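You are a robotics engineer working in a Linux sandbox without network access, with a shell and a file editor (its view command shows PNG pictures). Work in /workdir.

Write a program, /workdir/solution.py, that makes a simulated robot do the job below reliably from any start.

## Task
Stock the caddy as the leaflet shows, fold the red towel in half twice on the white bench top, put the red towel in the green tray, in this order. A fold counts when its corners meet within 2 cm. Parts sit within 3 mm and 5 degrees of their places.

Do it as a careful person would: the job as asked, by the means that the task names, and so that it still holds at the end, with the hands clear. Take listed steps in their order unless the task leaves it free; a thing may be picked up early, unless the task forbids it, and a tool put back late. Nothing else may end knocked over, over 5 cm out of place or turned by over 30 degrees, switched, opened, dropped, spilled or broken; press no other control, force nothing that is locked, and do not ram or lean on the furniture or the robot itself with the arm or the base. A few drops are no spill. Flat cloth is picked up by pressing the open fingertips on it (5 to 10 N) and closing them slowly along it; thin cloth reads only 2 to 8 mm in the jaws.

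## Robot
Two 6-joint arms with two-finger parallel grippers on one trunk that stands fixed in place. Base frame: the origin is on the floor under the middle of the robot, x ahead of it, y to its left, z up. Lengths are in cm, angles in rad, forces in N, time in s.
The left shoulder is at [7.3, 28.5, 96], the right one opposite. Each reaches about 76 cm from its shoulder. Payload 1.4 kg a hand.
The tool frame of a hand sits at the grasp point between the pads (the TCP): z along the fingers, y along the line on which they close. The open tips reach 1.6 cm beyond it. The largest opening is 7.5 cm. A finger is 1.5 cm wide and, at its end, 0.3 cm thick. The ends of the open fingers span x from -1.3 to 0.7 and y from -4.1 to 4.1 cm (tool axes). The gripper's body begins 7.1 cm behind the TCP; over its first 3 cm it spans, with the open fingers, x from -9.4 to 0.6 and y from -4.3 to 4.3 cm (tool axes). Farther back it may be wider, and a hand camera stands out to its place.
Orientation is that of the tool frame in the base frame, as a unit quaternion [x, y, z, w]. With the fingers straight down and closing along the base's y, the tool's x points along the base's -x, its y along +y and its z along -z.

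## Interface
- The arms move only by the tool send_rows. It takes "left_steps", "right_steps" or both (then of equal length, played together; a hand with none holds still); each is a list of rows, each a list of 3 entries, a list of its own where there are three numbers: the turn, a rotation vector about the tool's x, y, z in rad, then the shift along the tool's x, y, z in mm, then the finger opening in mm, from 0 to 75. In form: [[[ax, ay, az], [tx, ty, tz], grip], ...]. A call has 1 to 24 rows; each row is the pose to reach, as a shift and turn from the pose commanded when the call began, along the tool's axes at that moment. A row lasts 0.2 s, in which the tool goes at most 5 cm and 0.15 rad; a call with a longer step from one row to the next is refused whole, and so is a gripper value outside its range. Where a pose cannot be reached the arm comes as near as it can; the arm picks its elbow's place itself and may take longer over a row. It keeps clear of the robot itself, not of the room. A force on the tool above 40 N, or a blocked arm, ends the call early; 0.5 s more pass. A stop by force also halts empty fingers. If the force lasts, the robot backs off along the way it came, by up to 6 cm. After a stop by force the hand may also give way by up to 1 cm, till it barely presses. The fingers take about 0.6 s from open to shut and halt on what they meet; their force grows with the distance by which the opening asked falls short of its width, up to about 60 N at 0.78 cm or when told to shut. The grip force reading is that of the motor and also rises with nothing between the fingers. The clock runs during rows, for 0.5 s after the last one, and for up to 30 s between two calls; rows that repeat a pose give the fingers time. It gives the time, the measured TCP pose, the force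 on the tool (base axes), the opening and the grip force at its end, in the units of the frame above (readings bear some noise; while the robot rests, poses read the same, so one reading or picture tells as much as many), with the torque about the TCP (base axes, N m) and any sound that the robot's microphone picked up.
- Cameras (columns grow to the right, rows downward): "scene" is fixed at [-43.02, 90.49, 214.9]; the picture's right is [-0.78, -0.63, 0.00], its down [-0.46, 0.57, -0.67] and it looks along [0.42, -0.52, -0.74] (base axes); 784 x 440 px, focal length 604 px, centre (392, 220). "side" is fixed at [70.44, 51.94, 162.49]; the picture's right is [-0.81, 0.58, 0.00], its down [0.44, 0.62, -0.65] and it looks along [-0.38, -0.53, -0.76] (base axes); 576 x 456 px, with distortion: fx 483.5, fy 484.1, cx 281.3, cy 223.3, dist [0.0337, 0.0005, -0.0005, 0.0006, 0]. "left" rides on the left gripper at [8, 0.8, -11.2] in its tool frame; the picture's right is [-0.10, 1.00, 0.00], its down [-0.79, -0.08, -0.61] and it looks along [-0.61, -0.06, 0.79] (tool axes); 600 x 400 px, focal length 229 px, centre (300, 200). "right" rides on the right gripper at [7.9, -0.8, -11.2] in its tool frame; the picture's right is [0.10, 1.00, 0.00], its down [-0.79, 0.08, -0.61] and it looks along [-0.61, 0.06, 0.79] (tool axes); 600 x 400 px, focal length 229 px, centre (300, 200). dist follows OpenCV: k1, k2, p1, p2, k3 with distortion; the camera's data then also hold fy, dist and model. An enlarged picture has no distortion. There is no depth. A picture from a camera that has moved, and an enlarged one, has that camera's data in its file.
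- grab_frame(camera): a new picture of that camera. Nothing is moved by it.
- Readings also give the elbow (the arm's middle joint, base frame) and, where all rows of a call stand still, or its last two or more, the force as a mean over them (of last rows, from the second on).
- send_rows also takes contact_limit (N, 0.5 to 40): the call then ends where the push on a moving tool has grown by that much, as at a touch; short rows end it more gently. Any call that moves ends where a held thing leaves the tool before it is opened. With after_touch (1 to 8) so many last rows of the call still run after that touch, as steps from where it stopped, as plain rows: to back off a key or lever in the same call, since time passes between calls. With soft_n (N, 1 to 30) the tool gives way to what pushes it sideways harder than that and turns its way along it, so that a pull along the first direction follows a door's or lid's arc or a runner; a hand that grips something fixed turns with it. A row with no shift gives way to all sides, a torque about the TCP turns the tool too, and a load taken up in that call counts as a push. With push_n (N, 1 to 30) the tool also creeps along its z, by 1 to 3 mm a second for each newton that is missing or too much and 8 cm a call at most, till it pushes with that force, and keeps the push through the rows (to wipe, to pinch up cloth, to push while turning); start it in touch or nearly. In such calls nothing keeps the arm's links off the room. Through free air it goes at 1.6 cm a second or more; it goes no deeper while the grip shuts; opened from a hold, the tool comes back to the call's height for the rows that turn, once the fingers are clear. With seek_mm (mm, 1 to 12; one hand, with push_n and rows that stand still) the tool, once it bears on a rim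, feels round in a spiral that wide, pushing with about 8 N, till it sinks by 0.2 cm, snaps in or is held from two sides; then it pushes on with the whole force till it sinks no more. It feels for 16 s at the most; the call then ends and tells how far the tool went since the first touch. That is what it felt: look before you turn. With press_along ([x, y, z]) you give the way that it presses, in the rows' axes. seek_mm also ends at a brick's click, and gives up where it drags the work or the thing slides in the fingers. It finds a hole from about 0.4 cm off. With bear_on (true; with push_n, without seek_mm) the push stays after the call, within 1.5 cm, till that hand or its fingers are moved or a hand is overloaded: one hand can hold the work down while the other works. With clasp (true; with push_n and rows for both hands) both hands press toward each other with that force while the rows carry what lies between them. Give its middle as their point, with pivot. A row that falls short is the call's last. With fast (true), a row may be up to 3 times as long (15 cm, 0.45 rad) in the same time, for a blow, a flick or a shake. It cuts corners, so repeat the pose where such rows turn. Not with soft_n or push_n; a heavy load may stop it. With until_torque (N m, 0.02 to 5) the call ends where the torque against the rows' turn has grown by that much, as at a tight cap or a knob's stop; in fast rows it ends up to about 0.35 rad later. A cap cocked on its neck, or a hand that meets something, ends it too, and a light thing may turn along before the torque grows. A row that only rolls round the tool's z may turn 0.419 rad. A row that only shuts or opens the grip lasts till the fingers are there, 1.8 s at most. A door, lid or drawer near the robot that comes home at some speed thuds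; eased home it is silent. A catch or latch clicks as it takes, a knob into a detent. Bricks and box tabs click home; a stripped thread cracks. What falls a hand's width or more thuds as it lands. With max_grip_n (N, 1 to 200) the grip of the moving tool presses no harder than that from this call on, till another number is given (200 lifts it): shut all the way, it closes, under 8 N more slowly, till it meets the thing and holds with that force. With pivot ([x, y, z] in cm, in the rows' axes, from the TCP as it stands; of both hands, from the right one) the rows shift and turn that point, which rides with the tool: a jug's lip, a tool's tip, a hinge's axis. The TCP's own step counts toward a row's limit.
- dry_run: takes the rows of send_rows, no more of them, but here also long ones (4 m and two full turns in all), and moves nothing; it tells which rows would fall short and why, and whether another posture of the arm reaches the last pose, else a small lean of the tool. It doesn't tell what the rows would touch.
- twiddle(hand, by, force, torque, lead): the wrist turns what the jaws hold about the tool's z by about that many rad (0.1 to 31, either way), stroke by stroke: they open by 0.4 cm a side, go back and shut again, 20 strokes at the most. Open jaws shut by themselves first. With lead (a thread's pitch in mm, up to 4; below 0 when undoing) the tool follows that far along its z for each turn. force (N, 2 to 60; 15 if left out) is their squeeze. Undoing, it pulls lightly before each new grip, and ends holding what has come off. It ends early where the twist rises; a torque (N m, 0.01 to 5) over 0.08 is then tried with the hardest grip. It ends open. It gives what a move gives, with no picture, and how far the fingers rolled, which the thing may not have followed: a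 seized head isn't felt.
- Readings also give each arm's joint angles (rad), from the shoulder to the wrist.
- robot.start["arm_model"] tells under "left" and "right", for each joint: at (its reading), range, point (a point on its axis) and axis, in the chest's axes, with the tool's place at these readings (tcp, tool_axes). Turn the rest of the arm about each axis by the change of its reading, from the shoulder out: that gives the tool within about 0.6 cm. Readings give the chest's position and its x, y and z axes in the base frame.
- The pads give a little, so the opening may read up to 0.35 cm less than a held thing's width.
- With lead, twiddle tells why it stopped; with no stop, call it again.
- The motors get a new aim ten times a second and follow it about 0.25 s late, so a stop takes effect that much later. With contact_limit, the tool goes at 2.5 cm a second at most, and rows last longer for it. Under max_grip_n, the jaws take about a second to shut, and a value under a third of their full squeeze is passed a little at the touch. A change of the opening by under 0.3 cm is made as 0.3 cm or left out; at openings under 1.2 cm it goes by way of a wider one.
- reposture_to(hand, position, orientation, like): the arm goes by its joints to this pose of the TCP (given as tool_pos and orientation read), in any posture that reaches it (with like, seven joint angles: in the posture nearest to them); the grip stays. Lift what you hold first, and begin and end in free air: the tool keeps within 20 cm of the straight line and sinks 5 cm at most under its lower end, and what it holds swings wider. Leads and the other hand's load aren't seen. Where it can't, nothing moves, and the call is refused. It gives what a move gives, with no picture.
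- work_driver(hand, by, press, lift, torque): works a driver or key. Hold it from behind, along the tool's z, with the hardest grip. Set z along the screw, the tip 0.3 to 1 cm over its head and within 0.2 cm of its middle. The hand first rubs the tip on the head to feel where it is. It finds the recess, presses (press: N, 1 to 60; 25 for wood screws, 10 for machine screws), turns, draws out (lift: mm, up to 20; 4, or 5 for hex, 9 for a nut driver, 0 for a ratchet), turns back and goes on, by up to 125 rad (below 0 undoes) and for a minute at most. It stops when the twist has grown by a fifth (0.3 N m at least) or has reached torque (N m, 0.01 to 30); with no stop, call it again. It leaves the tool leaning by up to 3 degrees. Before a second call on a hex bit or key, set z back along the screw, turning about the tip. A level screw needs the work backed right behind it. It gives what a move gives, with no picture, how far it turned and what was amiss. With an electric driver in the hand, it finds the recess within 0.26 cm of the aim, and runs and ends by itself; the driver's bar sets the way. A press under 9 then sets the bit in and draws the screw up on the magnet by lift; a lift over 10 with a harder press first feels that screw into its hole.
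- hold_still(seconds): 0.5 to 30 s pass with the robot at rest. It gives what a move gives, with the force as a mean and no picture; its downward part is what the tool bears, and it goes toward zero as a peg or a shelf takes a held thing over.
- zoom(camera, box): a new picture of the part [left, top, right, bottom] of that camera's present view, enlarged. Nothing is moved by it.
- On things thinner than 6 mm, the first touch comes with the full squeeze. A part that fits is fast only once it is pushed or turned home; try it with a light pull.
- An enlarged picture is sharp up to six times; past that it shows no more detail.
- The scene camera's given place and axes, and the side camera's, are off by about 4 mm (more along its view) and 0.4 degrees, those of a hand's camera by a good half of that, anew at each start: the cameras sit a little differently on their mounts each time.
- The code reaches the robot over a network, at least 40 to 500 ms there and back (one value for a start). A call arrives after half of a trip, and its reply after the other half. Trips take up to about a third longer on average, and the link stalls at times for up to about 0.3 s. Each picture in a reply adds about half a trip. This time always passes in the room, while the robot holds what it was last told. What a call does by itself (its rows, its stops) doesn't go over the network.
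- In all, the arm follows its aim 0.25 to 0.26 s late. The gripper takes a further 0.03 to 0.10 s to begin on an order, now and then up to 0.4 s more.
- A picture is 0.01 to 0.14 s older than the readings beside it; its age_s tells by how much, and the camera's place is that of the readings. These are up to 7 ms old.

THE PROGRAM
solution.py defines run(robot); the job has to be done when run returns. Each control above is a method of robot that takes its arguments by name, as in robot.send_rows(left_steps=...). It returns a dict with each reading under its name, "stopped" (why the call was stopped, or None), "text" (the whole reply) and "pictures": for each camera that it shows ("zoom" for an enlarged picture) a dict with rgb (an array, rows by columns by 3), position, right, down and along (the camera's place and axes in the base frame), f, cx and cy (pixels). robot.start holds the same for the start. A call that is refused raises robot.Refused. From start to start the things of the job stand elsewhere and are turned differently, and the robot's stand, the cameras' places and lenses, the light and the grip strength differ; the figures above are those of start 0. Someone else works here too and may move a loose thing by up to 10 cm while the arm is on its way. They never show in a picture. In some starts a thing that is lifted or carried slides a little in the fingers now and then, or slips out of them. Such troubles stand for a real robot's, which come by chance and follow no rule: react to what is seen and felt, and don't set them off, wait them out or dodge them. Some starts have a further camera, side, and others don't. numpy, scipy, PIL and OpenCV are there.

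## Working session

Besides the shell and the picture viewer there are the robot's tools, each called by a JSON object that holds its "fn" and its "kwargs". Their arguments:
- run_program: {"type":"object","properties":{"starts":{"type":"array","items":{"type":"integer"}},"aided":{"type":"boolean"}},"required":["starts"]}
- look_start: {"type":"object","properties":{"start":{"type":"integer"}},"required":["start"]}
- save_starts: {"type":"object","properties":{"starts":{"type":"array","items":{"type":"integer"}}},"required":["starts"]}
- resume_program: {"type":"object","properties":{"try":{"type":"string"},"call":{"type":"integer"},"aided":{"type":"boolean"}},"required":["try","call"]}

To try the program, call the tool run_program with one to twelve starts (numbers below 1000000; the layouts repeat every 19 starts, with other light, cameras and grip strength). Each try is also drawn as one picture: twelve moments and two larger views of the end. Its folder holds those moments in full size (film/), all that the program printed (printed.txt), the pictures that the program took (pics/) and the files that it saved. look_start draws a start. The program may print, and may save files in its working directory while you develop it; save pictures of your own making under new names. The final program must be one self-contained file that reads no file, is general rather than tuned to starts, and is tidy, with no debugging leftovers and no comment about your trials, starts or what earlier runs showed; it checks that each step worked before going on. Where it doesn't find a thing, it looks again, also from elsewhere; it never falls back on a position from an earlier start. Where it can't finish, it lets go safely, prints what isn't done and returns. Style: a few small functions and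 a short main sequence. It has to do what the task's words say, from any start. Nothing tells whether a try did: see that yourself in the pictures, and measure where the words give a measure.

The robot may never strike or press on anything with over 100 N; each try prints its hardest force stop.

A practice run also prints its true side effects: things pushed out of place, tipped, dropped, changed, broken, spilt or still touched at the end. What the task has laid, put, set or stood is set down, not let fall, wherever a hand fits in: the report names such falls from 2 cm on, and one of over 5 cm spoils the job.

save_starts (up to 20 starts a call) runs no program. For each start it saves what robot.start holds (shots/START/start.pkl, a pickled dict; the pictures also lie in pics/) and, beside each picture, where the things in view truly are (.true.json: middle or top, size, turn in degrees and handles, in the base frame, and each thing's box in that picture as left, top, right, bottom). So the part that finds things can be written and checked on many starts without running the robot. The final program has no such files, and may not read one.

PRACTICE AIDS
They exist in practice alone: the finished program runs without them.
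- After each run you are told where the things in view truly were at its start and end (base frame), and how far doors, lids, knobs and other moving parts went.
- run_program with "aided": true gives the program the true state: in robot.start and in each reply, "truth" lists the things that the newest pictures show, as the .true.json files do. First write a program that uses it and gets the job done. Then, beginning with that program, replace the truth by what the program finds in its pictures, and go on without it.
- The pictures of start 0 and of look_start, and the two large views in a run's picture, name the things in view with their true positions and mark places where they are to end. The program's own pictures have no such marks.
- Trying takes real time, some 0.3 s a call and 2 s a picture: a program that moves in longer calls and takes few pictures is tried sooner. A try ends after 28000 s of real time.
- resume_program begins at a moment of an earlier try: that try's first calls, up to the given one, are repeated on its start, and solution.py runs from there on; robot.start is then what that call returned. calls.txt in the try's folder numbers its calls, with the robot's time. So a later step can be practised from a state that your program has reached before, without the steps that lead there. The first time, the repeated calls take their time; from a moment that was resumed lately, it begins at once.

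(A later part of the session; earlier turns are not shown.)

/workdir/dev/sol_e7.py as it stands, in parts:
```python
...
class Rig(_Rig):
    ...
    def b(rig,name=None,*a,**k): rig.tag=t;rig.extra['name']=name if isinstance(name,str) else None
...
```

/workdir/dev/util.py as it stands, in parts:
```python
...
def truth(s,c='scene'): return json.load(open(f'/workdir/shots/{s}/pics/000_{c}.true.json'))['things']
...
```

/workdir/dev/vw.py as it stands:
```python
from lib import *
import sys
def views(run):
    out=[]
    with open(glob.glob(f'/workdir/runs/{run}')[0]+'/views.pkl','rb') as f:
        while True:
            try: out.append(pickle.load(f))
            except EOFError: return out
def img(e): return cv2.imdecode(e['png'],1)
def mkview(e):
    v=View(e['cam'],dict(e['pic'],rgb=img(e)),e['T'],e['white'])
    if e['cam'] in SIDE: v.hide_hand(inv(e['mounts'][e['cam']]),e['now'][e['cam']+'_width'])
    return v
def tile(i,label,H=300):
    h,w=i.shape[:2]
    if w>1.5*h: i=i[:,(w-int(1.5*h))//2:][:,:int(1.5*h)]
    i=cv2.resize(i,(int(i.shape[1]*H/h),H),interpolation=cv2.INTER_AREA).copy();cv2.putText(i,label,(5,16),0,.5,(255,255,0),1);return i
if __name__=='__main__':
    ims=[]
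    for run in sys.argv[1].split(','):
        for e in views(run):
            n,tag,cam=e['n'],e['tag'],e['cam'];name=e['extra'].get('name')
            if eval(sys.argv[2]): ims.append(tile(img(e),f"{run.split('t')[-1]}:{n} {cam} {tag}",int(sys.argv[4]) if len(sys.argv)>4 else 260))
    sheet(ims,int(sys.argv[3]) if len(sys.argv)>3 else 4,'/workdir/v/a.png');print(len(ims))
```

View /workdir/v/a.png

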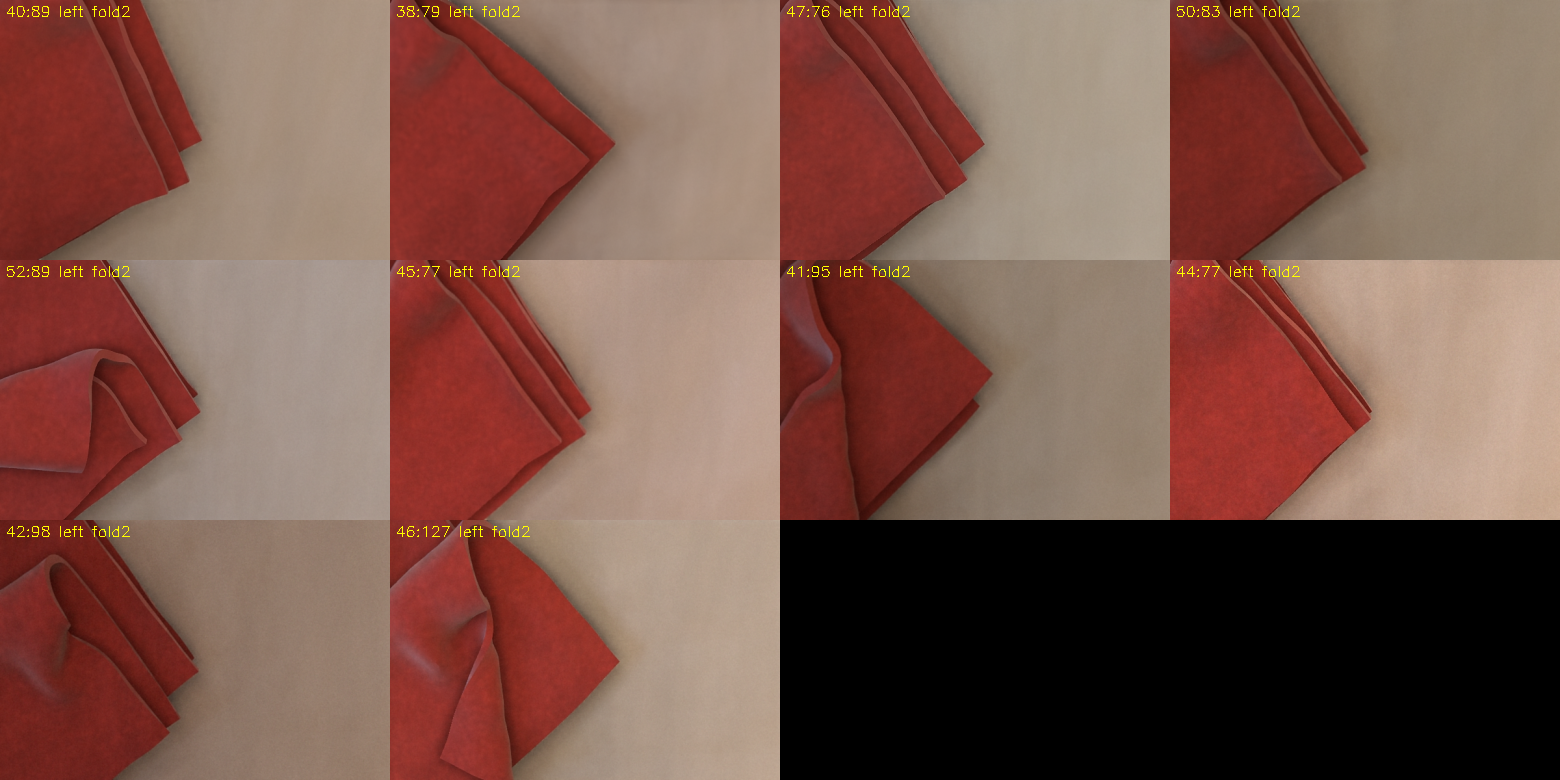

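```bash
cd /workdir/runs && for d in 013_start{44,45,40,47,38}; do echo $d; grep -h "nip\|pinch3\|drag3\|near3\|fold2\|unhand3" $d/log.txt | cut -d']' -f2- | cut -c1-170; done; for d in 013_start{41,44,47,52}; do echo $d; grep -h "flat1\|lift2\|hang2\|fold1 held" $d/log.txt | cut -d']' -f2- | cut -c1-190; done
```

```text
013_start44
 nip [ 38.69 -11.32]
 pinch3 w 7.5 0.75 42.7 29.9 74.3 | 43.4 30.2 75.1 | 43.8 -8.0 75.0 | 42.7 -8.4 74.3 0.48 76.8 tips [38.9 -6.7 74.5]
 drag3 w 7.5 0.75 44.0 7.8 74.3 | 44.7 8.1 75.2 | 43.2 -17.0 96.5 | 41.9 -17.7 95.7 0.33 98.6 tips [ 38.5 -16.   96. ]
 near3 w 7.5 0.72 44.0 7.8 74.3 | 44.7 8.1 75.2 | 44.1 1.1 79.0 | 42.5 -0.5 78.4 0.27 81.0 tips [39.4  2.  77.3]
 fold2 held w 7.5 0.75 44.0 7.9 74.3 | 44.7 8.2 75.1 | 44.2 1.7 78.3 | 42.5 0.1 77.8 0.27 80.6 tips [39.5  2.7 76.6]
 unhand3 w 7.5 3.18 43.9 8.3 74.3 | 44.6 8.5 75.1 | 44.6 8.2 75.9 | 44.4 7.0 76.1 0.27 77.5 tips
 fold2 w 7.5 7.44 43.9 8.3 74.3 | 44.6 8.5 75.1 | 44.6 8.2 75.9 | 44.4 7.0 76.1 0.27 77.5 tips
013_start45
 nip [ 38.34 -11.57]
 pinch3 w 7.49 0.79 43.6 29.8 74.3 | 44.1 29.8 75.3 | 43.2 -9.3 76.6 | 42.0 -9.3 74.8 0.47 77.1 tips [38.5 -6.9 74.6]
 drag3 w 7.49 0.76 44.5 8.2 74.3 | 45.0 8.2 75.3 | 43.6 -17.3 97.0 | 42.3 -17.7 95.8 0.33 98.4 tips [ 38.3 -16.3  95.8]
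 near3 w 7.49 0.76 44.5 8.2 74.3 | 45.0 8.2 75.3 | 44.5 1.1 79.4 | 43.3 0.6 78.2 0.27 79.5 tips [39.4  2.3 77.3]
 fold2 held w 7.49 0.76 44.5 8.3 74.3 | 45.0 8.3 75.3 | 44.7 1.8 78.5 | 43.5 1.2 77.4 0.28 79.3 tips [39.7  3.1 76.3]
 unhand3 w 7.49 3.17 44.5 8.3 74.3 | 45.1 8.3 75.3 | 45.8 7.2 76.0 | 44.8 5.8 76.4 0.28 77.6 tips
 fold2 w 7.49 7.49 44.5 8.3 74.3 | 45.1 8.3 75.3 | 45.8 7.2 76.0 | 44.8 5.8 76.4 0.28 77.6 tips
013_start40
 nip [44.81 -6.29]
 pinch3 w 7.47 0.78 52.6 34.9 74.3 | 52.1 35.4 75.5 | 51.2 -5.5 76.3 | 50.0 -5.7 74.5 0.48 76.8 tips [45.  -1.5 74.3]
 drag3 w 7.47 0.78 53.2 12.2 74.4 | 52.7 12.8 75.5 | 51.1 -13.8 97.6 | 49.9 -14.6 95.9 0.32 98.4 tips [ 44.5 -11.1  95.8]
 near3 w 7.47 0.74 53.2 12.2 74.4 | 52.7 12.8 75.5 | 51.9 4.4 82.0 | 51.2 2.8 79.5 0.28 82.0 tips [45.7  6.6 77.7]
 fold2 held w 7.47 0.74 53.2 12.2 74.4 | 52.7 12.8 75.5 | 52.0 5.0 80.5 | 51.2 3.5 78.1 0.27 80.5 tips [45.8  7.4 76.2]
 unhand3 w 7.47 3.15 53.2 12.5 74.3 | 52.8 13.1 75.2 | 54.2 11.5 76.1 | 53.7 10.2 76.7 0.28 77.6 tips
 fold2 w 7.47 7.47 53.2 12.5 74.3 | 52.8 13.1 75.2 | 54.2 11.5 76.1 | 53.7 10.2 76.7 0.28 77.6 tips
013_start47
 nip [ 40.01 -11.6 ]
 pinch3 w 7.5 0.81 47.4 29.8 74.3 | 47.9 30.1 74.8 | 45.9 -10.8 76.4 | 45.2 -11.0 75.0 0.48 76.9 tips [39.8 -6.7 74.3]
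 drag3 w 7.5 0.81 47.5 7.3 74.3 | 48.0 7.6 74.8 | 47.0 -18.2 98.4 | 45.7 -19.9 96.9 0.32 98.6 tips [ 39.9 -16.5  96. ]
 near3 w 7.5 0.78 47.5 7.3 74.3 | 48.0 7.6 74.8 | 47.0 0.0 81.1 | 46.0 -2.3 79.3 0.27 81.1 tips [40.3  1.7 77.5]
 fold2 held w 7.5 0.78 47.5 7.3 74.3 | 48.0 7.6 74.8 | 47.2 0.8 79.8 | 46.1 -1.5 78.3 0.27 79.8 tips [40.4  2.4 76.1]
 unhand3 w 7.5 3.19 47.5 7.3 74.3 | 48.0 7.6 74.8 | 48.7 5.7 76.0 | 48.3 4.1 76.6 0.28 77.6 tips
 fold2 w 7.5 7.5 47.5 7.3 74.3 | 48.0 7.6 74.8 | 48.7 5.7 76.0 | 48.3 4.1 76.6 0.28 77.6 tips
013_start38
 nip [ 38.35 -20.86]
 pinch3 w 7.45 0.81 43.5 20.1 74.3 | 43.9 20.1 75.2 | 43.2 -20.2 75.3 | 42.3 -19.9 74.8 0.48 76.9 tips [ 38.7 -17.2  74.6]
 drag3 w 7.45 0.76 44.9 -2.4 74.3 | 45.2 -2.5 75.2 | 43.1 -29.0 95.5 | 42.4 -28.4 94.1 0.32 97.2 tips [ 38.2 -26.7  95.4]
 near3 w 7.45 0.73 44.9 -2.4 74.3 | 45.2 -2.4 75.2 | 45.2 -9.3 78.3 | 44.4 -9.6 77.6 0.25 80.1 tips [40.  -7.1 77.7]
 fold2 held w 7.45 0.73 44.9 -2.4 74.3 | 45.2 -2.4 75.2 | 45.3 -8.8 77.7 | 44.4 -9.1 77.1 0.25 80.1 tips [40.  -6.7 76.6]
 NOTE right d as far as the arm can: row 3 (row 3: joint 4 at its end (1 is at the shoulder); short by 0.8 cm and 0.0 rad) fold2 held
 unhand3 w 7.45 3.19 44.9 -2.5 74.3 | 45.3 -2.5 74.9 | 46.0 -1.1 75.7 | 45.2 -2.5 76.1 0.27 77.7 tips
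 fold2 w 7.45 7.51 44.9 -2.5 74.3 | 45.3 -2.5 74.9 | 46.0 -1.1 75.7 | 45.2 -2.5 76.1 0.27 77.7 tips
013_start41
 flat1 w 7.5 7.46 27.2 22.4 74.5 | 55.1 24.0 74.7 | 56.5 -17.7 74.3 | 26.9 -17.9 74.6 0.98 75.7 tips
 lift2 w 0.4 0.39 28.0 23.1 74.6 | 53.5 23.8 74.6 | 53.9 -17.9 74.3 | 28.6 -18.2 74.6 0.91 77.5 tips [41.1 21.9 76. ] [ 42.1 -16.7  75.9]
 hang2 w 0.4 0.39 41.1 25.6 76.6 | 43.5 25.0 79.3 | 41.4 -16.2 79.0 | 40.7 -15.8 76.2 0.11 92.4 tips [41.2 23.4 90.9] [ 41.3 -14.8  90.9]
 fold1 held w 0.39 0.39 44.9 25.9 74.3 | 43.1 25.6 75.3 | 42.6 -16.2 74.8 | 44.3 -15.8 74.5 0.5 77.5 tips [30.4 23.5 75.9] [ 30.5 -14.2  76. ]
013_start44
 flat1 w 7.47 7.47 22.1 26.0 74.7 | 50.6 29.7 74.7 | 53.8 -12.0 74.3 | 24.9 -14.5 74.3 0.97 75.4 tips
 lift2 w 0.36 0.39 23.8 27.1 74.7 | 49.4 29.5 74.7 | 52.1 -12.1 74.3 | 26.7 -14.3 74.3 0.91 77.6 tips [36.6 27.1 76.1] [ 39.5 -11.4  76.2]
 hang2 w 0.36 0.36 36.2 29.8 77.6 | 37.8 28.7 77.6 | 38.2 -11.2 77.4 | 36.7 -11.3 77.3 0.12 92.4 tips [37.8 28.6 90.8] [37.8 -9.6 90.9]
 fold1 held w 0.36 0.36 42.9 30.4 74.3 | 43.6 30.7 75.2 | 44.0 -11.1 74.6 | 43.3 -11.5 74.4 0.5 77.1 tips [30.2 28.9 75.5] [30.6 -9.5 75.7]
013_start47
 flat1 w 7.5 7.48 29.9 26.2 74.4 | 56.1 29.4 74.3 | 58.7 -12.4 74.3 | 29.5 -13.6 74.8 0.95 77.0 tips
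 lift2 w 0.38 0.38 29.1 27.3 74.6 | 54.6 29.3 74.3 | 57.5 -12.4 74.3 | 31.6 -14.2 74.9 0.91 77.6 tips [42.  26.9 76.1] [ 44.5 -11.6  75.7]
 hang2 w 0.38 0.38 43.3 29.7 77.8 | 43.9 29.5 77.9 | 45.5 -11.4 78.1 | 43.7 -11.4 77.9 0.13 92.4 tips [42.9 28.6 90.8] [43.1 -9.8 91. ]
 fold1 held w 0.38 0.38 47.3 30.0 74.3 | 47.8 30.3 74.8 | 47.6 -11.5 74.7 | 47.1 -11.8 74.3 0.5 77.4 tips [34.7 28.5 75.9] [34.4 -9.4 76.2]
013_start52
 flat1 w 7.51 7.51 31.0 25.7 74.4 | 60.0 25.1 74.6 | 58.3 -16.6 74.3 | 29.2 -14.3 74.6 0.96 75.2 tips
 lift2 w 0.35 0.32 33.1 26.4 74.3 | 58.6 25.4 74.6 | 57.6 -16.4 74.3 | 32.2 -15.1 74.7 0.92 77.5 tips [45.8 24.2 75.6] [ 44.3 -14.5  76.1]
 hang2 w 0.35 0.32 44.3 29.8 78.0 | 45.2 29.1 77.8 | 47.3 -11.9 78.0 | 45.6 -11.4 78.0 0.15 92.5 tips [44.7 27.9 91.2] [44.7 -9.9 91. ]
 fold1 held w 0.35 0.32 46.4 30.5 74.4 | 47.2 30.1 75.2 | 47.7 -11.5 74.6 | 46.8 -11.3 74.3 0.49 77.3 tips [34.2 28.2 75.8] [34.2 -9.7 76.1]
```

```bash
cd /workdir/dev && python3 vw.py 013_start44,013_start45,013_start40,013_start47 "tag in('near3','drag3')" 4 300
```

```text
16
```

View /workdir/v/a.png

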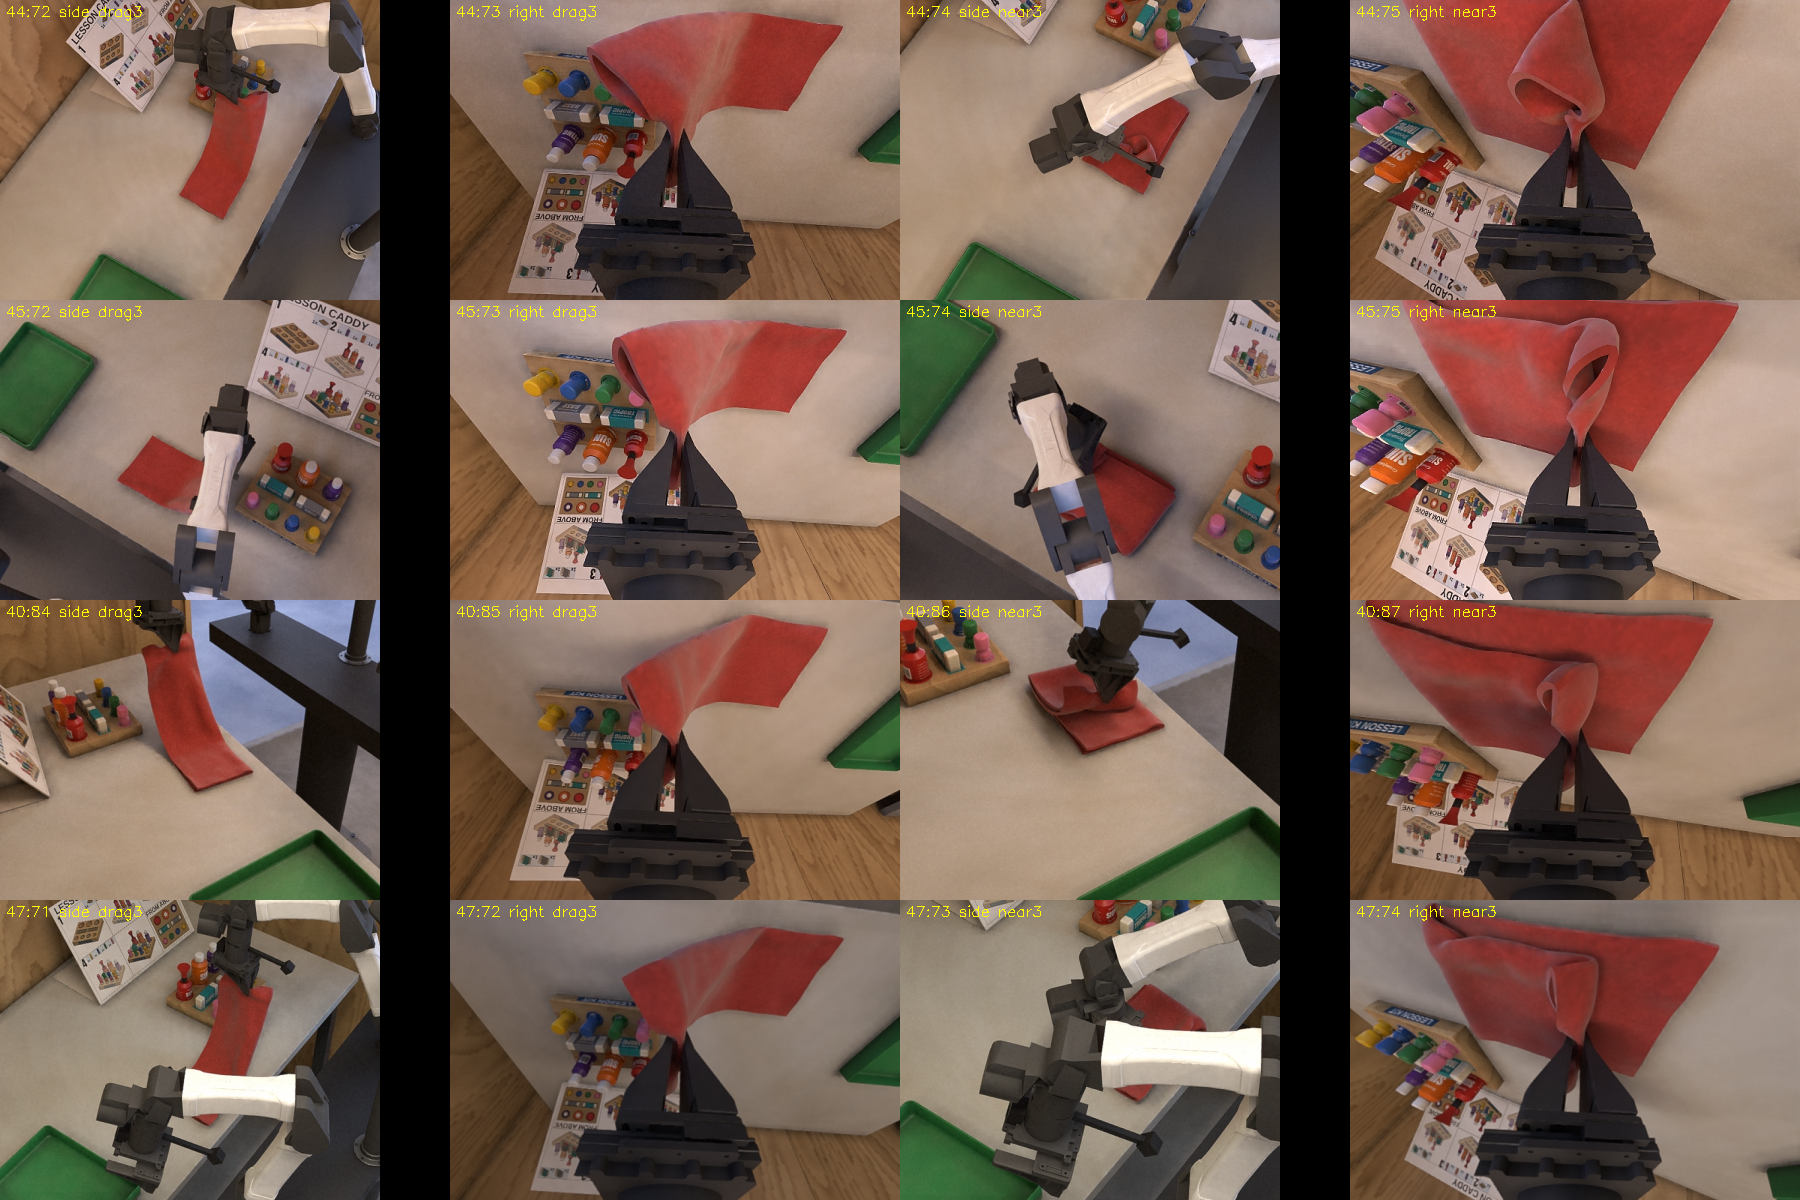

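```bash
cd /workdir/runs && for d in 013_start{44,47,42,46,50}; do echo $d; grep -h " F1 \|pressed\|dragged\|F1b" $d/log.txt | cut -d']' -f2- | cut -c1-190; done; cd ../dev; sed -n '/^def x_fold2/,/^def x_transfer/p' e7.py | cut -c1-200 | head -60
```

```text
013_start44
 F1 [0.8 0.3 0.9] [0.7 0.3 0.2]
 pressed w 0.84 0.72 42.8 30.4 74.3 | 43.4 30.7 75.2 | 44.0 -11.1 74.6 | 43.3 -11.5 74.4 0.49 80.1 tips [36.1 27.2 74.2] [35.8 -8.6 74.6]
 dragged w 0.84 0.72 42.8 30.4 74.3 | 43.4 30.7 75.1 | 44.0 -11.1 74.7 | 43.3 -11.5 74.4 0.51 75.8 tips [36.  27.1 74.3] [35.6 -8.4 74.6]
 F1b 1.8 [0.6 0.3 0.8] [0.6 0.3 0.3]
013_start47
 F1 [0.5 0.3 0.5] [0.5 0.3 0.3]
 pressed w 0.7 0.76 47.3 30.0 74.3 | 47.8 30.3 74.8 | 47.6 -11.5 74.7 | 47.1 -11.8 74.3 0.5 76.5 tips [39.9 26.9 74.4] [39.4 -9.  74.5]
 dragged w 0.7 0.78 47.3 30.0 74.3 | 47.8 30.3 74.8 | 47.6 -11.5 74.7 | 47.1 -11.8 74.3 0.5 76.5 tips [39.9 26.8 74.4] [39.3 -8.8 74.5]
 F1b 1.0 [0.5 0.3 0.5] [0.6 0.3 0.3]
013_start42
 F1 [ 0.6 -0.1  0.9] [0.5 0.  0.4]
 pressed w 0.75 0.75 43.0 25.8 74.3 | 43.5 25.7 75.3 | 43.7 -15.9 74.7 | 43.2 -15.9 74.3 0.49 76.4 tips [35.8 22.2 74.5] [ 35.4 -13.4  74.5]
 dragged w 0.75 0.75 43.0 25.8 74.3 | 43.5 25.7 75.3 | 43.7 -15.9 74.7 | 43.2 -15.9 74.3 0.49 76.4 tips [35.7 22.1 74.5] [ 35.3 -13.4  74.6]
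 F1b 1.8 [ 0.5 -0.1  0.9] [0.5 0.  0.4]
013_start46
 F1 [ 0.4 -0.8  1. ] [-0.7 -0.6  0.2]
 pressed w 0.82 0.73 43.1 25.5 74.4 | 43.4 24.7 75.5 | 42.8 -16.8 74.9 | 43.5 -16.2 74.6 0.49 76.3 tips [35.6 21.5 74.2] [ 39.1 -14.1  74.4]
 dragged w 0.82 0.73 43.1 25.5 74.4 | 43.4 24.7 75.5 | 42.8 -16.8 75.0 | 43.6 -16.2 74.6 0.49 76.3 tips [35.6 21.5 74.2] [ 39.2 -14.2  74.4]
 F1b 1.8 [ 0.4 -0.8  1. ] [-0.6 -0.6  0.2]
013_start50
 F1 [ 0.8 -0.1  1.1] [0.7 0.2 0.3]
 pressed w 0.81 0.84 46.7 30.4 74.3 | 47.4 30.3 75.5 | 46.6 -11.3 74.7 | 45.9 -11.4 74.3 0.49 76.6 tips [39.4 27.5 74.3] [38.8 -8.1 74.6]
 dragged w 0.81 0.84 46.6 30.4 74.3 | 47.4 30.3 75.5 | 46.6 -11.3 74.7 | 45.9 -11.4 74.3 0.49 76.6 tips [39.3 27.4 74.4] [38.6 -7.9 74.6]
 F1b 1.0 [ 0.7 -0.1  1.1] [0.7 0.1 0.3]
def x_fold2(rig,B,var,C):
    R_=var['k']=='R';h,o=('right','left') if R_ else ('left','right');off=var['off']
    L=C[:2].mean(0)[:2];R=C[2:].mean(0)[:2];u=unit(L-R);v=np.array([u[1],-u[0]]);D=B[1]+(-2 if R_ else 6)
    edge=(R if R_ else L)-off*v;inward=-SIDE[h]*u;x=edge[0]
    things={n:seat(rig,n) for n in POCKETS}
    for lam in (var['lam'],35,30,25,20):
        if not R_ or clearance(rig,astride(h,edge,inward,lam,6,-2,0),6,things)>1.2: break
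    travel(rig,{o:viewpoint(o,np.array([x+3,D+(3 if R_ else -3),74]),0,22,104) if R_ else parked(o)})
    scoop(rig,h,edge,inward,lam);rig.say('scoop',lam,edge);report(rig,'pinch3',(h,))
    p=tips(rig,h)[:2];l0=-SIDE[h]*lam
    if R_:
        rig.move({h:[holding(h,(x,y),z,0,l0*f) for y,z,f in ((p[1]+1,5,1),(p[1]+3,14,.6),(p[1]-1,23,.2),(D-23.5,26,0))]},8)
    else:
        rig.move({h:[holding(h,(x,y),z,0,l0*f) for y,z,f in ((p[1]-1,5,1),(p[1]-8,22,1),(D+4,44,1),(D+7,44,1))]},10);report(rig,'hang3',('side',))
        rig.move({h:[holding(h,(x,y),z,0,l0*f) for y,z,f in ((D+4,39,1),(D-6,32,.6),(D-23.5,26,0))]},9)
    C=report(rig,'drag3',('side',o) if R_ else ('side',))
    K=C[:2] if R_ else C[2:];G=K.mean(0)[:2]-[off,0]
    le=-var['le'];dl=var['dl']
    P=[(22,18,0),(15,15.5,.3),(9,11,.6),(4.8,6,.9),(dl+.5,2.8,1)]
    rig.move({h:[holding(h,G-[0,d],z,0,le*f) for d,z,f in P]},8);C=report(rig,'near3',('side',o,h) if R_ else ('side',h))
    K=C[:2] if R_ else C[2:];G=K.mean(0)[:2]-[off,0]
    rig.move({h:[holding(h,G-[0,dl],1.9,0,le)]},4);report(rig,'fold2 held')
    unhand(rig,h,np.array([0,1.]));report(rig,'unhand3')
    C=overview(rig,'fold2',G-[0,10]);rig.say('F2 %.1f'%spread_of(C),var['k'],(C-C.mean(0)).round(1).tolist());return C
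def x_transfer(rig,B,var,C):
```

```bash
cd /workdir/dev; for f in e5 e6; do echo "== $f"; sed -n '/def x_fold2/,/^def x_tra/p' $f.py | cut -c1-220 | head -32; done; grep -n "VAR" e5.py e6.py | head -4 | cut -c1-300
```

```text
== e5
== e6
def x_fold2(rig,B,var,C):
    s=var['s'];first,second=('left','right')[::s];op=var['op2']
    L=C[:2].mean(0)[:2];R=C[2:].mean(0)[:2];u=unit(L-R);v=np.array([u[1],-u[0]]);yaw=heading(v)
    m=(L+R)/2-s*.6*u;P={'left':m-1.7*v,'right':m-12.9*v}
    travel(rig,{h:parked(h) for h in SIDE})
    sp={first:(P[first],yaw)};hover(rig,sp,op);report(rig,'over3',(first,));pinch(rig,sp,op)
    rig.move({first:[holding(first,P[first],2.5,yaw,-s*50)]},8);report(rig,'lift3a')
    sp={second:(P[second],yaw)};rig.opening[second]=op
    travel(rig,{second:holding(second,P[second]-s*u*8,16,yaw,s*15)});rig.move({second:[fingertips(second,P[second],5,yaw)]},10);report(rig,'over3b',(second,))
    pinch(rig,sp,op);report(rig,'lift3b',('side',))
    def two(c,z,yaw,l1,l2,w=var['w2']): return {h:holding(h,c+SIDE[h]*w/2*ray(yaw),z,yaw,-s*l1 if h==first else s*l2) for h in SIDE}
    def run_(L,speed=9): return rig.move({h:[l[h] for l in L] for h in SIDE},speed)
    c=(P['left']+P['right'])/2
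    run_([two(c,10,yaw,40,10),two(c,23,yaw,35,20)]);report(rig,'hang3',('side','left','right'))
    E=np.array([c[0],np.clip(10,B[1]+4,B[1]+12) if s>0 else np.clip(-10,B[1]-14,B[1]-6)]);a=np.array([0,s])
    run_([two(E-a*d,z,0,35+l/2,20-l*2/3) for d,z,l in lay_path(19,30,var['drag'])]);report(rig,'fold2 held',('side',))
    rig.grip(SIDE,[1.5,3,4.5,5]);rig.move({h:[within_reach(h,shifted(rig.at(h),[*(a*(4 if h==first else 1)),4]))] for h in SIDE},6)
    rig.move({h:[within_reach(h,shifted(rig.at(h),[0,8*SIDE[h],12]))] for h in SIDE},12);rise(rig,SIDE)
    C=overview(rig,'fold2',E-a*10);rig.say('F2 %.1f'%spread_of(C),(C-C.mean(0)).round(1).tolist());return C
def x_transfer(rig,B,var,C):
e5.py:93:def VAR(s):
e5.py:100:        rig.off=rig.caddy()@inv(standing(np.add(TAB[s]['B'],[-8.5,-37.5]),0,77));rig.say('layout',s,VAR(s),rig.off[:2,3])
e5.py:103:        travel(rig,{'right':parked('right')});x_towel(rig,s,VAR(s))
e6.py:104:def VAR(s):
```

```bash
cd /workdir/dev; sed -n '55,97p' e5.py | cut -c1-230; sed -n '104,107p' e6.py | cut -c1-250; cd ../runs; for d in 006_* 007_*; do echo $d $(grep -h "lift3" $d/log.txt | cut -d']' -f2- | cut -d'|' -f1 | awk '{print $1,$3,$4}' | tr '\n' ' ') $(grep -h " F2" $d/log.txt | cut -d']' -f2- | cut -c1-110); done
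```

```text
        run_([both(xs+2,24.5,w),both(xs+var['drag'],21,w),both(xs+var['drag']+11,11,w)]);C=report(rig,'half',('side','left','right'))
        def over(d,z):
            C=corners(rig);low=C[[1,2]];u=unit((low[0]-low[1])[:2]);v=np.array([u[1],-u[0]])
            return {h:fingertips(h,low.mean(0)[:2]+SIDE[h]*w/2*u+v*d,z,Y[h]) for h in SIDE}
        run_([over(11,10.5),over(7,7)],8);report(rig,'near',('left','right'))
        run_([over(3,3.5),over(iu-.4,1.8)],6);report(rig,'above');run_([over(iu-.4,.8)],5);report(rig,'fold1 held')
        let_go(rig,SIDE,3,(-1,0))
    C=overview(rig,'fold1');rig.say('F1',(C[0]-C[1]).round(1),(C[3]-C[2]).round(1))
    L=C[:2].mean(0)[:2];R=C[2:].mean(0)[:2];u=unit(L-R);v=np.array([u[1],-u[0]])*(-1 if var['f1']=='M' else 1)
    p=(L+R)/2+var['al']*v;yaw=heading(u)-90;sp={'left':(p,yaw)};op=var['op2']
    rig.obs=viewpoint('right',np.r_[p+[0,8],80],0,48,96);travel(rig,{'right':rig.obs})
    hover(rig,sp,op);report(rig,'over3',('left',));pinch(rig,sp,op);report(rig,'lift3',('left','right'))
    rig.move({'left':[fingertips('left',p,10,yaw),fingertips('left',p,22,yaw)]},8);report(rig,'hang3',('right','side','left'))
    a=ray(var['dir']);E=np.array([x0+8,B[1]+14]) if var['dir']<135 else np.array([x0+6,B[1]+10]);sg=1 if var['dir']<135 else -1;yaw=var['dir']-90*sg
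    P=[fingertips('left',E+0-a*d,z,yaw,-sg*l) for d,z,l in lay_path(17,30)]
    rig.move({'left':P[:1]},12);report(rig,'hang4',('right',));rig.move({'left':P[1:]},8);report(rig,'fold2 held',('right','side'))
    if var['t']!='keep':
        let_go(rig,['left'],5,a*5);C=overview(rig,'fold2',E-a*8-[4,0]);rig.say('F2',(C-C.mean(0)).round(1).tolist())
        lam,op=var['t'],7.0;yaw=var['dir']-90;K=E+a*((C.mean(0)[:2]-E)@a+18.3)
        if jaws('left',K,3,yaw,-lam,20) is None: yaw+=180;lam=-lam;rig.say('flip')
        def face(depth,z,w):
            c=np.r_[-a*np.cos(np.radians(lam)),abs(np.sin(np.radians(lam)))];t=np.r_[K-a*depth,z]+c*(w/2+.3)
            return fingertips('left',t[:2],t[2],yaw,-lam)
        rig.opening['left']=op;travel(rig,{'left':face(-3,14,op)});rig.move({'left':[face(-3,2,op)]},10);rig.move({'left':[face(-2.5,-.5,op)]},5);report(rig,'over4',('right',))
        d=1.5 if abs(lam)>45 else .5 if abs(lam)>25 else -.5
        rig.move({'left':[face(d,-.5,op)]},4);report(rig,'under4',('right','left'))
        W=[6.3,5.6,4.9,4.2,3.5,2.8,2.1,1.4];T0=rig.read('left');F0=face(d,0,op)
        rig.send({'left':[T0]+[shifted(T0,(face(d+.25*(op-w),0,w)-F0)[:3,3]) for w in W+[1.4]]},W+[0]);report(rig,'pinch4',('right','left'))
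        p=tips(rig,'left')[:2];rig.move({'left':[fingertips('left',p-a*d_,z,yaw,-lam*f) for d_,z,f in ((1,5,.8),(7,13,.4),(13,24,0))]},8)
    else:
        p=tips(rig,'left')[:2];rig.move({'left':[fingertips('left',p-a*d_,z,yaw,-sg*30*f) for d_,z,f in ((1,5,.8),(7,13,.4),(13,24,0))]},8)
    report(rig,'lift4',('right','side'))
    tr=B[:2]+[-17,36];E=tr+[-7,0];a=ray(180);y2=90 if -45<(yaw+180)%360-180 else -90;sg=np.sign(y2)
    P=[fingertips('left',E-a*d,z+.4,y2,-sg*l) for d,z,l in [(19.5,23,0)]+lay_path(17,28,.2)[1:]]
    rig.move({'left':[fingertips('left',(tips(rig,'left')[:2]+tr)/2,24,(yaw+y2)/2 if abs(yaw-y2)<180 else y2)]+P[:1]},12);report(rig,'hang5',('side',))
    rig.move({'left':P[1:]},8);report(rig,'tray held',('side',))
    let_go(rig,['left'],4.5,a*2);C=overview(rig,'end',tr-[3,0]);rig.say('END',(C-C.mean(0)).round(1).tolist(),'tray',tr)
ST=[18,2,0,15,9,12,14,7,3,5,6,8]
def VAR(s):
    i=ST.index(s%19)
    return dict(in0=[1.0,1.3][i%2],f1='HHM'[i%3],iu=[1.3,1.0][i//3%2],op1=[4.5,3.6][i//3%2],drag=[9,12][i//6],op2=[5.5,7][i//2%2],al=[7,5.5][i//4%2],dir=180 if i in(1,4,8) else 95,t=[55,35,'keep',55,12,68][i%6])
def run(robot):
    rig=Rig(robot);s=layout(robot)
def VAR(s):
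    i=ST.index(s%19)
    s_,t=[(-1,('D',5,30,7)),(1,('A',7.3,30,7)),(-1,('D',7.3,15,6)),(1,('D',5,15,6)),(1,('E',5,0,5.5)),(-1,('C',0,0,6.5))][i%6]
    return dict(s=s_,t=t,op2=[5.5,6.5][i//6],w2=[11.2,10.6][i//3%2],drag=[1,.5][i//2%2])
006_start0 lift3 0.76 7.49 F2 17.8
006_start1
006_start11 lift3 0.72 7.44 F2 6.8
006_start12 lift3 0.7 7.49 F2 17.2
006_start13 lift3 0.83 7.5 F2 8.8
006_start14 lift3 0.82 7.46 F2 8.7
006_start15 lift3 0.49 7.49 F2 7.8
006_start18 lift3 1.02 7.45 F2 24.0
006_start2 lift3 0.9 7.46 F2 8.1
006_start4 lift3 0.76 7.47 F2 16.5
006_start7 lift3 0.65 7.47 F2 3.9
006_start9 lift3 0.71 7.5 F2 7.5
007_start0 lift3 0.72 7.49
007_start12 lift3 0.82 7.47 F2 [[0.9, 0.1, 0.1], [1.8, 1.7, -0.0], [0.4, -0.8, -0.0], [-3.2, -0.9, 0.1]]
007_start14 lift3 0.0 7.5 NOTE as far F2 [[-0.5, 19.5, 1.0], [-1.0, 19.0, -1.4], [-0.4, -19.6, -0.2], [1.8, -19.0, 0.6]]
007_start15 lift3 0.0 7.49 F2 [[0.3, 20.1, 0.5], [-1.7, 19.9, -0.8], [1.0, -20.5, -0.8], [0.4, -19.5, 1.0]]
007_start18 lift3 0.82 7.5 F2 [[-1.3, -0.5, -1.0], [-1.4, 0.1, 3.0], [9.4, 1.2, -1.0], [-6.8, -0.9, -1.0]]
007_start2 lift3 0.86 7.48 F2 [[0.0, 1.4, 0.1], [1.5, 0.6, -0.1], [1.8, -1.7, -0.1], [-3.4, -0.2, -0.1]]
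007_start3 lift3 0.76 7.52
007_start5 lift3 0.84 7.44 F2 [[-0.6, 1.9, -0.3], [0.6, 2.0, -0.7], [1.0, 0.8, -0.8], [-0.9, -4.7, 1.8]]
007_start6 lift3 0.84 7.51 F2 [[-0.7, 3.8, -0.3], [1.3, -1.3, -0.3], [-0.6, -1.4, -0.3], [-0.1, -1.0, 1.1]]
007_start7 lift3 0.0 7.49 F2 [[-0.2, 20.4, 0.5], [0.1, 20.9, -0.5], [0.1, -21.0, -0.2], [0.1, -20.4, 0.3]]
007_start8 lift3 0.0 7.5 F2 [[-11.8, 6.7, 0.1], [7.1, 7.8, 0.4], [5.3, -10.7, -0.2], [-0.6, -3.8, -0.2]]
007_start9 lift3 0.77 7.5 F2 [[0.5, 3.4, -0.4], [-0.3, -1.0, -0.4], [0.1, -1.8, 0.0], [-0.2, -0.6, 0.6]]
```

```bash
cd /workdir/dev; sed -n '/^def x_spread/,/^def x_fold1/p' e6.py | cut -c1-240; cd ../runs; for d in 007_* 011_* 012_start{21,26,27,31,34}; do echo $d $(grep -h "flat1" $d/log.txt | head -1| cut -d']' -f2- | cut -c18-110); done; cd ../dev; python3 -c "
from lib import *
for s in range(19):
    t=[t for t in truth(s) if t['name']=='green tray'][0];b=[t for t in truth(s) if t['name']=='white bench top'][0]
    if s<1: print(t,b)
    print(s,t.get('yaw'),b.get('yaw'),end='; ')
"
```

```text
def x_spread(rig,B,var):
    yc=B[1]-1;x0=max(B[0]-33,27);Y={'left':-45,'right':45}
    def both(x,z,w,lean=0): return {h:fingertips(h,(x,yc+SIDE[h]*w/2),z,Y[h],SIDE[h]*lean) for h in SIDE}
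    def run_(L,speed=11): return rig.move({h:[l[h] for l in L] for h in SIDE},speed)
    C=overview(rig,'start');m=np.array(apply(rig.off,rig.tw['centre']))
    travel(rig,{'right':parked('right')})
    for h,k,ins,op in (('left',0,1.0,3.6),('right',3,1.6,4.0)):
        C=corners(rig);d=unit((m-C[k])[:2]);xy=C[k][:2]+ins*d;sp={h:(xy,np.clip(heading(d),-50,35))}
        hover(rig,sp,op);report(rig,'over '+h,(h,))
        pinch(rig,sp,op);report(rig,'pinched '+h)
        if h=='left': rig.move({h:[holding(h,xy,3,0,-40)]},8)
    run_([both(x0+6,16,min(33,norm(tips(rig,'left')-tips(rig,'right'))+8)),both(x0+8,31,33)])
    for k in range(7):
        a=norm(tips(rig,'left')-tips(rig,'right'));run_([both(x0+8,31,a+1.4)],5);b=norm(tips(rig,'left')-tips(rig,'right'))
        if b-a<.7 or b>38.2: break
    w=b-.5;run_([both(x0+8,31,b-1.2)],5);report(rig,'hang1',('side',))
    xt=min(B[0]+2,66);xe=max(24,B[0]-34)
    run_([both(xt+2,30.5,w)]);run_([both(xt-4,26,w),both(xe+20,20,w),both(xe+10,9.5,w),both(xe+3.5,3,w),both(xe,1,w)]);report(rig,'laid1')
    let_go(rig,SIDE,3,(-1.5,0));return overview(rig,'flat1')
def x_fold1(rig,B,var,C):
007_start0 9 25.5 15.5 75.7 | 53.9 19.2 74.3 | 54.9 -22.5 74.3 | 25.9 -22.6 74.5 0.94 76.6 tips
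007_start12 7 32.3 26.1 74.8 | 60.0 27.5 74.8 | 60.6 -14.1 74.3 | 32.3 -14.1 74.5 0.93 75.9 tips
007_start14 33.1 24.4 74.5 | 62.7 25.0 74.8 | 61.3 -16.8 74.3 | 31.9 -13.1 74.5 0.95 79.0 tips
007_start15 6 33.4 17.2 74.8 | 57.6 17.9 74.3 | 63.1 -21.2 75.9 | 35.0 -23.5 74.3 0.95 76.7 tips
007_start18 26.8 24.9 75.1 | 51.4 31.3 74.8 | 51.5 16.0 74.3 | 37.4 15.5 74.3 0.34 79.8 tips
007_start2 37.5 30.9 74.7 | 66.0 33.0 74.9 | 67.1 -8.8 74.3 | 38.1 -9.6 74.5 0.97 75.3 tips
007_start3 2 28.2 20.9 74.5 | 57.4 21.3 74.8 | 57.5 -20.6 74.3 | 28.4 -20.0 74.3 0.99 74.9 tips
007_start5 2 27.0 25.9 74.6 | 51.8 26.1 74.3 | 57.0 -13.5 74.3 | 28.0 -14.3 74.3 0.96 76.9 tips
007_start6 5 26.1 25.6 74.7 | 55.5 26.7 74.6 | 54.6 -15.2 74.3 | 26.1 -15.2 74.4 0.98 74.9 tips
007_start7 26.0 26.0 74.3 | 52.0 30.1 74.8 | 55.0 -11.6 74.3 | 26.3 -14.7 74.3 0.95 76.5 tips
007_start8 6 39.1 9.8 76.0 | 48.7 4.8 74.3 | 59.2 -7.9 74.3 | 54.1 7.7 74.2 0.26 79.2 tips
007_start9 34.3 25.9 74.8 | 63.3 26.0 74.7 | 58.5 -15.1 74.3 | 33.5 -14.6 74.3 0.95 76.5 tips
011_start0 9 24.2 16.5 75.5 | 53.1 18.4 74.6 | 53.9 -23.4 74.3 | 24.8 -23.7 74.3 0.97 75.5 tips
011_start12 32.2 27.6 74.3 | 57.4 30.5 74.8 | 61.2 -11.1 74.3 | 31.9 -12.9 74.4 0.95 76.9 tips
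011_start14 6 33.3 25.8 75.1 | 62.2 25.9 74.7 | 61.3 -15.9 74.3 | 32.2 -14.4 74.3 0.96 75.4 tips
011_start15 9 31.2 17.4 75.0 | 60.0 20.8 74.6 | 61.1 -20.4 77.0 | 32.8 -23.1 74.3 0.97 77.0 tips
011_start18 37.5 15.4 74.4 | 55.2 16.2 74.7 | 49.0 5.3 74.3 | 37.0 3.4 74.5 0.26 81.7 tips
011_start2 37.3 31.3 74.5 | 61.8 34.5 74.7 | 65.8 -6.9 74.3 | 36.7 -9.4 74.3 0.9 77.5 tips
011_start3 2 26.4 21.0 74.4 | 55.0 23.6 74.8 | 56.8 -18.0 74.3 | 27.7 -19.3 74.3 0.98 75.0 tips
011_start4 27.4 20.7 75.6 | 56.0 21.7 74.6 | 56.7 -20.0 74.3 | 27.8 -19.4 74.9 0.96 75.7 tips
011_start6 5 24.6 25.2 75.1 | 53.6 26.2 74.6 | 52.5 -15.5 74.3 | 24.3 -14.5 74.3 0.95 76.5 tips
011_start7 24.2 26.6 74.4 | 50.0 30.3 74.8 | 52.5 -11.5 74.3 | 23.2 -13.8 74.6 0.96 76.7 tips
011_start8 27.5 14.0 75.6 | 51.0 14.6 74.6 | 53.9 -20.5 74.3 | 26.4 -11.8 74.3 0.73 77.0 tips
011_start9 32.8 25.7 74.9 | 62.0 27.0 74.6 | 61.3 -14.9 74.3 | 32.3 -14.3 74.3 0.98 75.1 tips
012_start21 34.8 31.4 74.3 | 58.7 36.7 74.3 | 64.0 -3.9 74.3 | 35.8 -6.8 74.3 0.89 77.5 tips
012_start26 8 23.2 19.6 74.7 | 43.0 23.6 74.9 | 51.8 -10.8 74.3 | 23.9 -4.5 75.5 0.68 77.8 tips
012_start27 1 26.3 22.5 75.2 | 54.7 24.0 74.5 | 55.9 -17.6 74.3 | 26.9 -16.9 74.5 0.95 75.7 tips
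012_start31 1 29.4 28.5 74.4 | 57.8 31.7 75.2 | 60.6 -9.8 74.3 | 31.4 -11.4 74.6 0.97 75.4 tips
012_start34 9 32.4 18.7 74.3 | 57.8 21.9 75.8 | 63.2 -18.7 74.3 | 33.9 -21.8 75.0 0.96 77.0 tips
{'name': 'green tray', 'top': [39.6, 33.0, 74.4], 'size': [21.0, 28.0], 'yaw': -90.0} {'name': 'white bench top', 'top': [56.6, -3.0, 74.0], 'size': [138.0, 72.0], 'yaw': -90.0}
0 -90.0 -90.0; 1 -90.0 -90.0; 2 -90.0 -90.0; 3 -90.0 -90.0; 4 -90.0 -90.0; 5 -90.0 -90.0; 6 -90.0 -90.0; 7 -90.0 -90.0; 8 -90.0 -90.0; 9 -90.0 -90.0; 10 -90.0 -90.0; 11 -90.0 -90.0; 12 -90.0 -90.0; 13 -90.0 -90.0; 14 -90.0 -90.0; 15 -90.0 -90.0; 16 -90.0 -90.0; 17 -90.0 -90.0; 18 -90.0 -90.0; 
```

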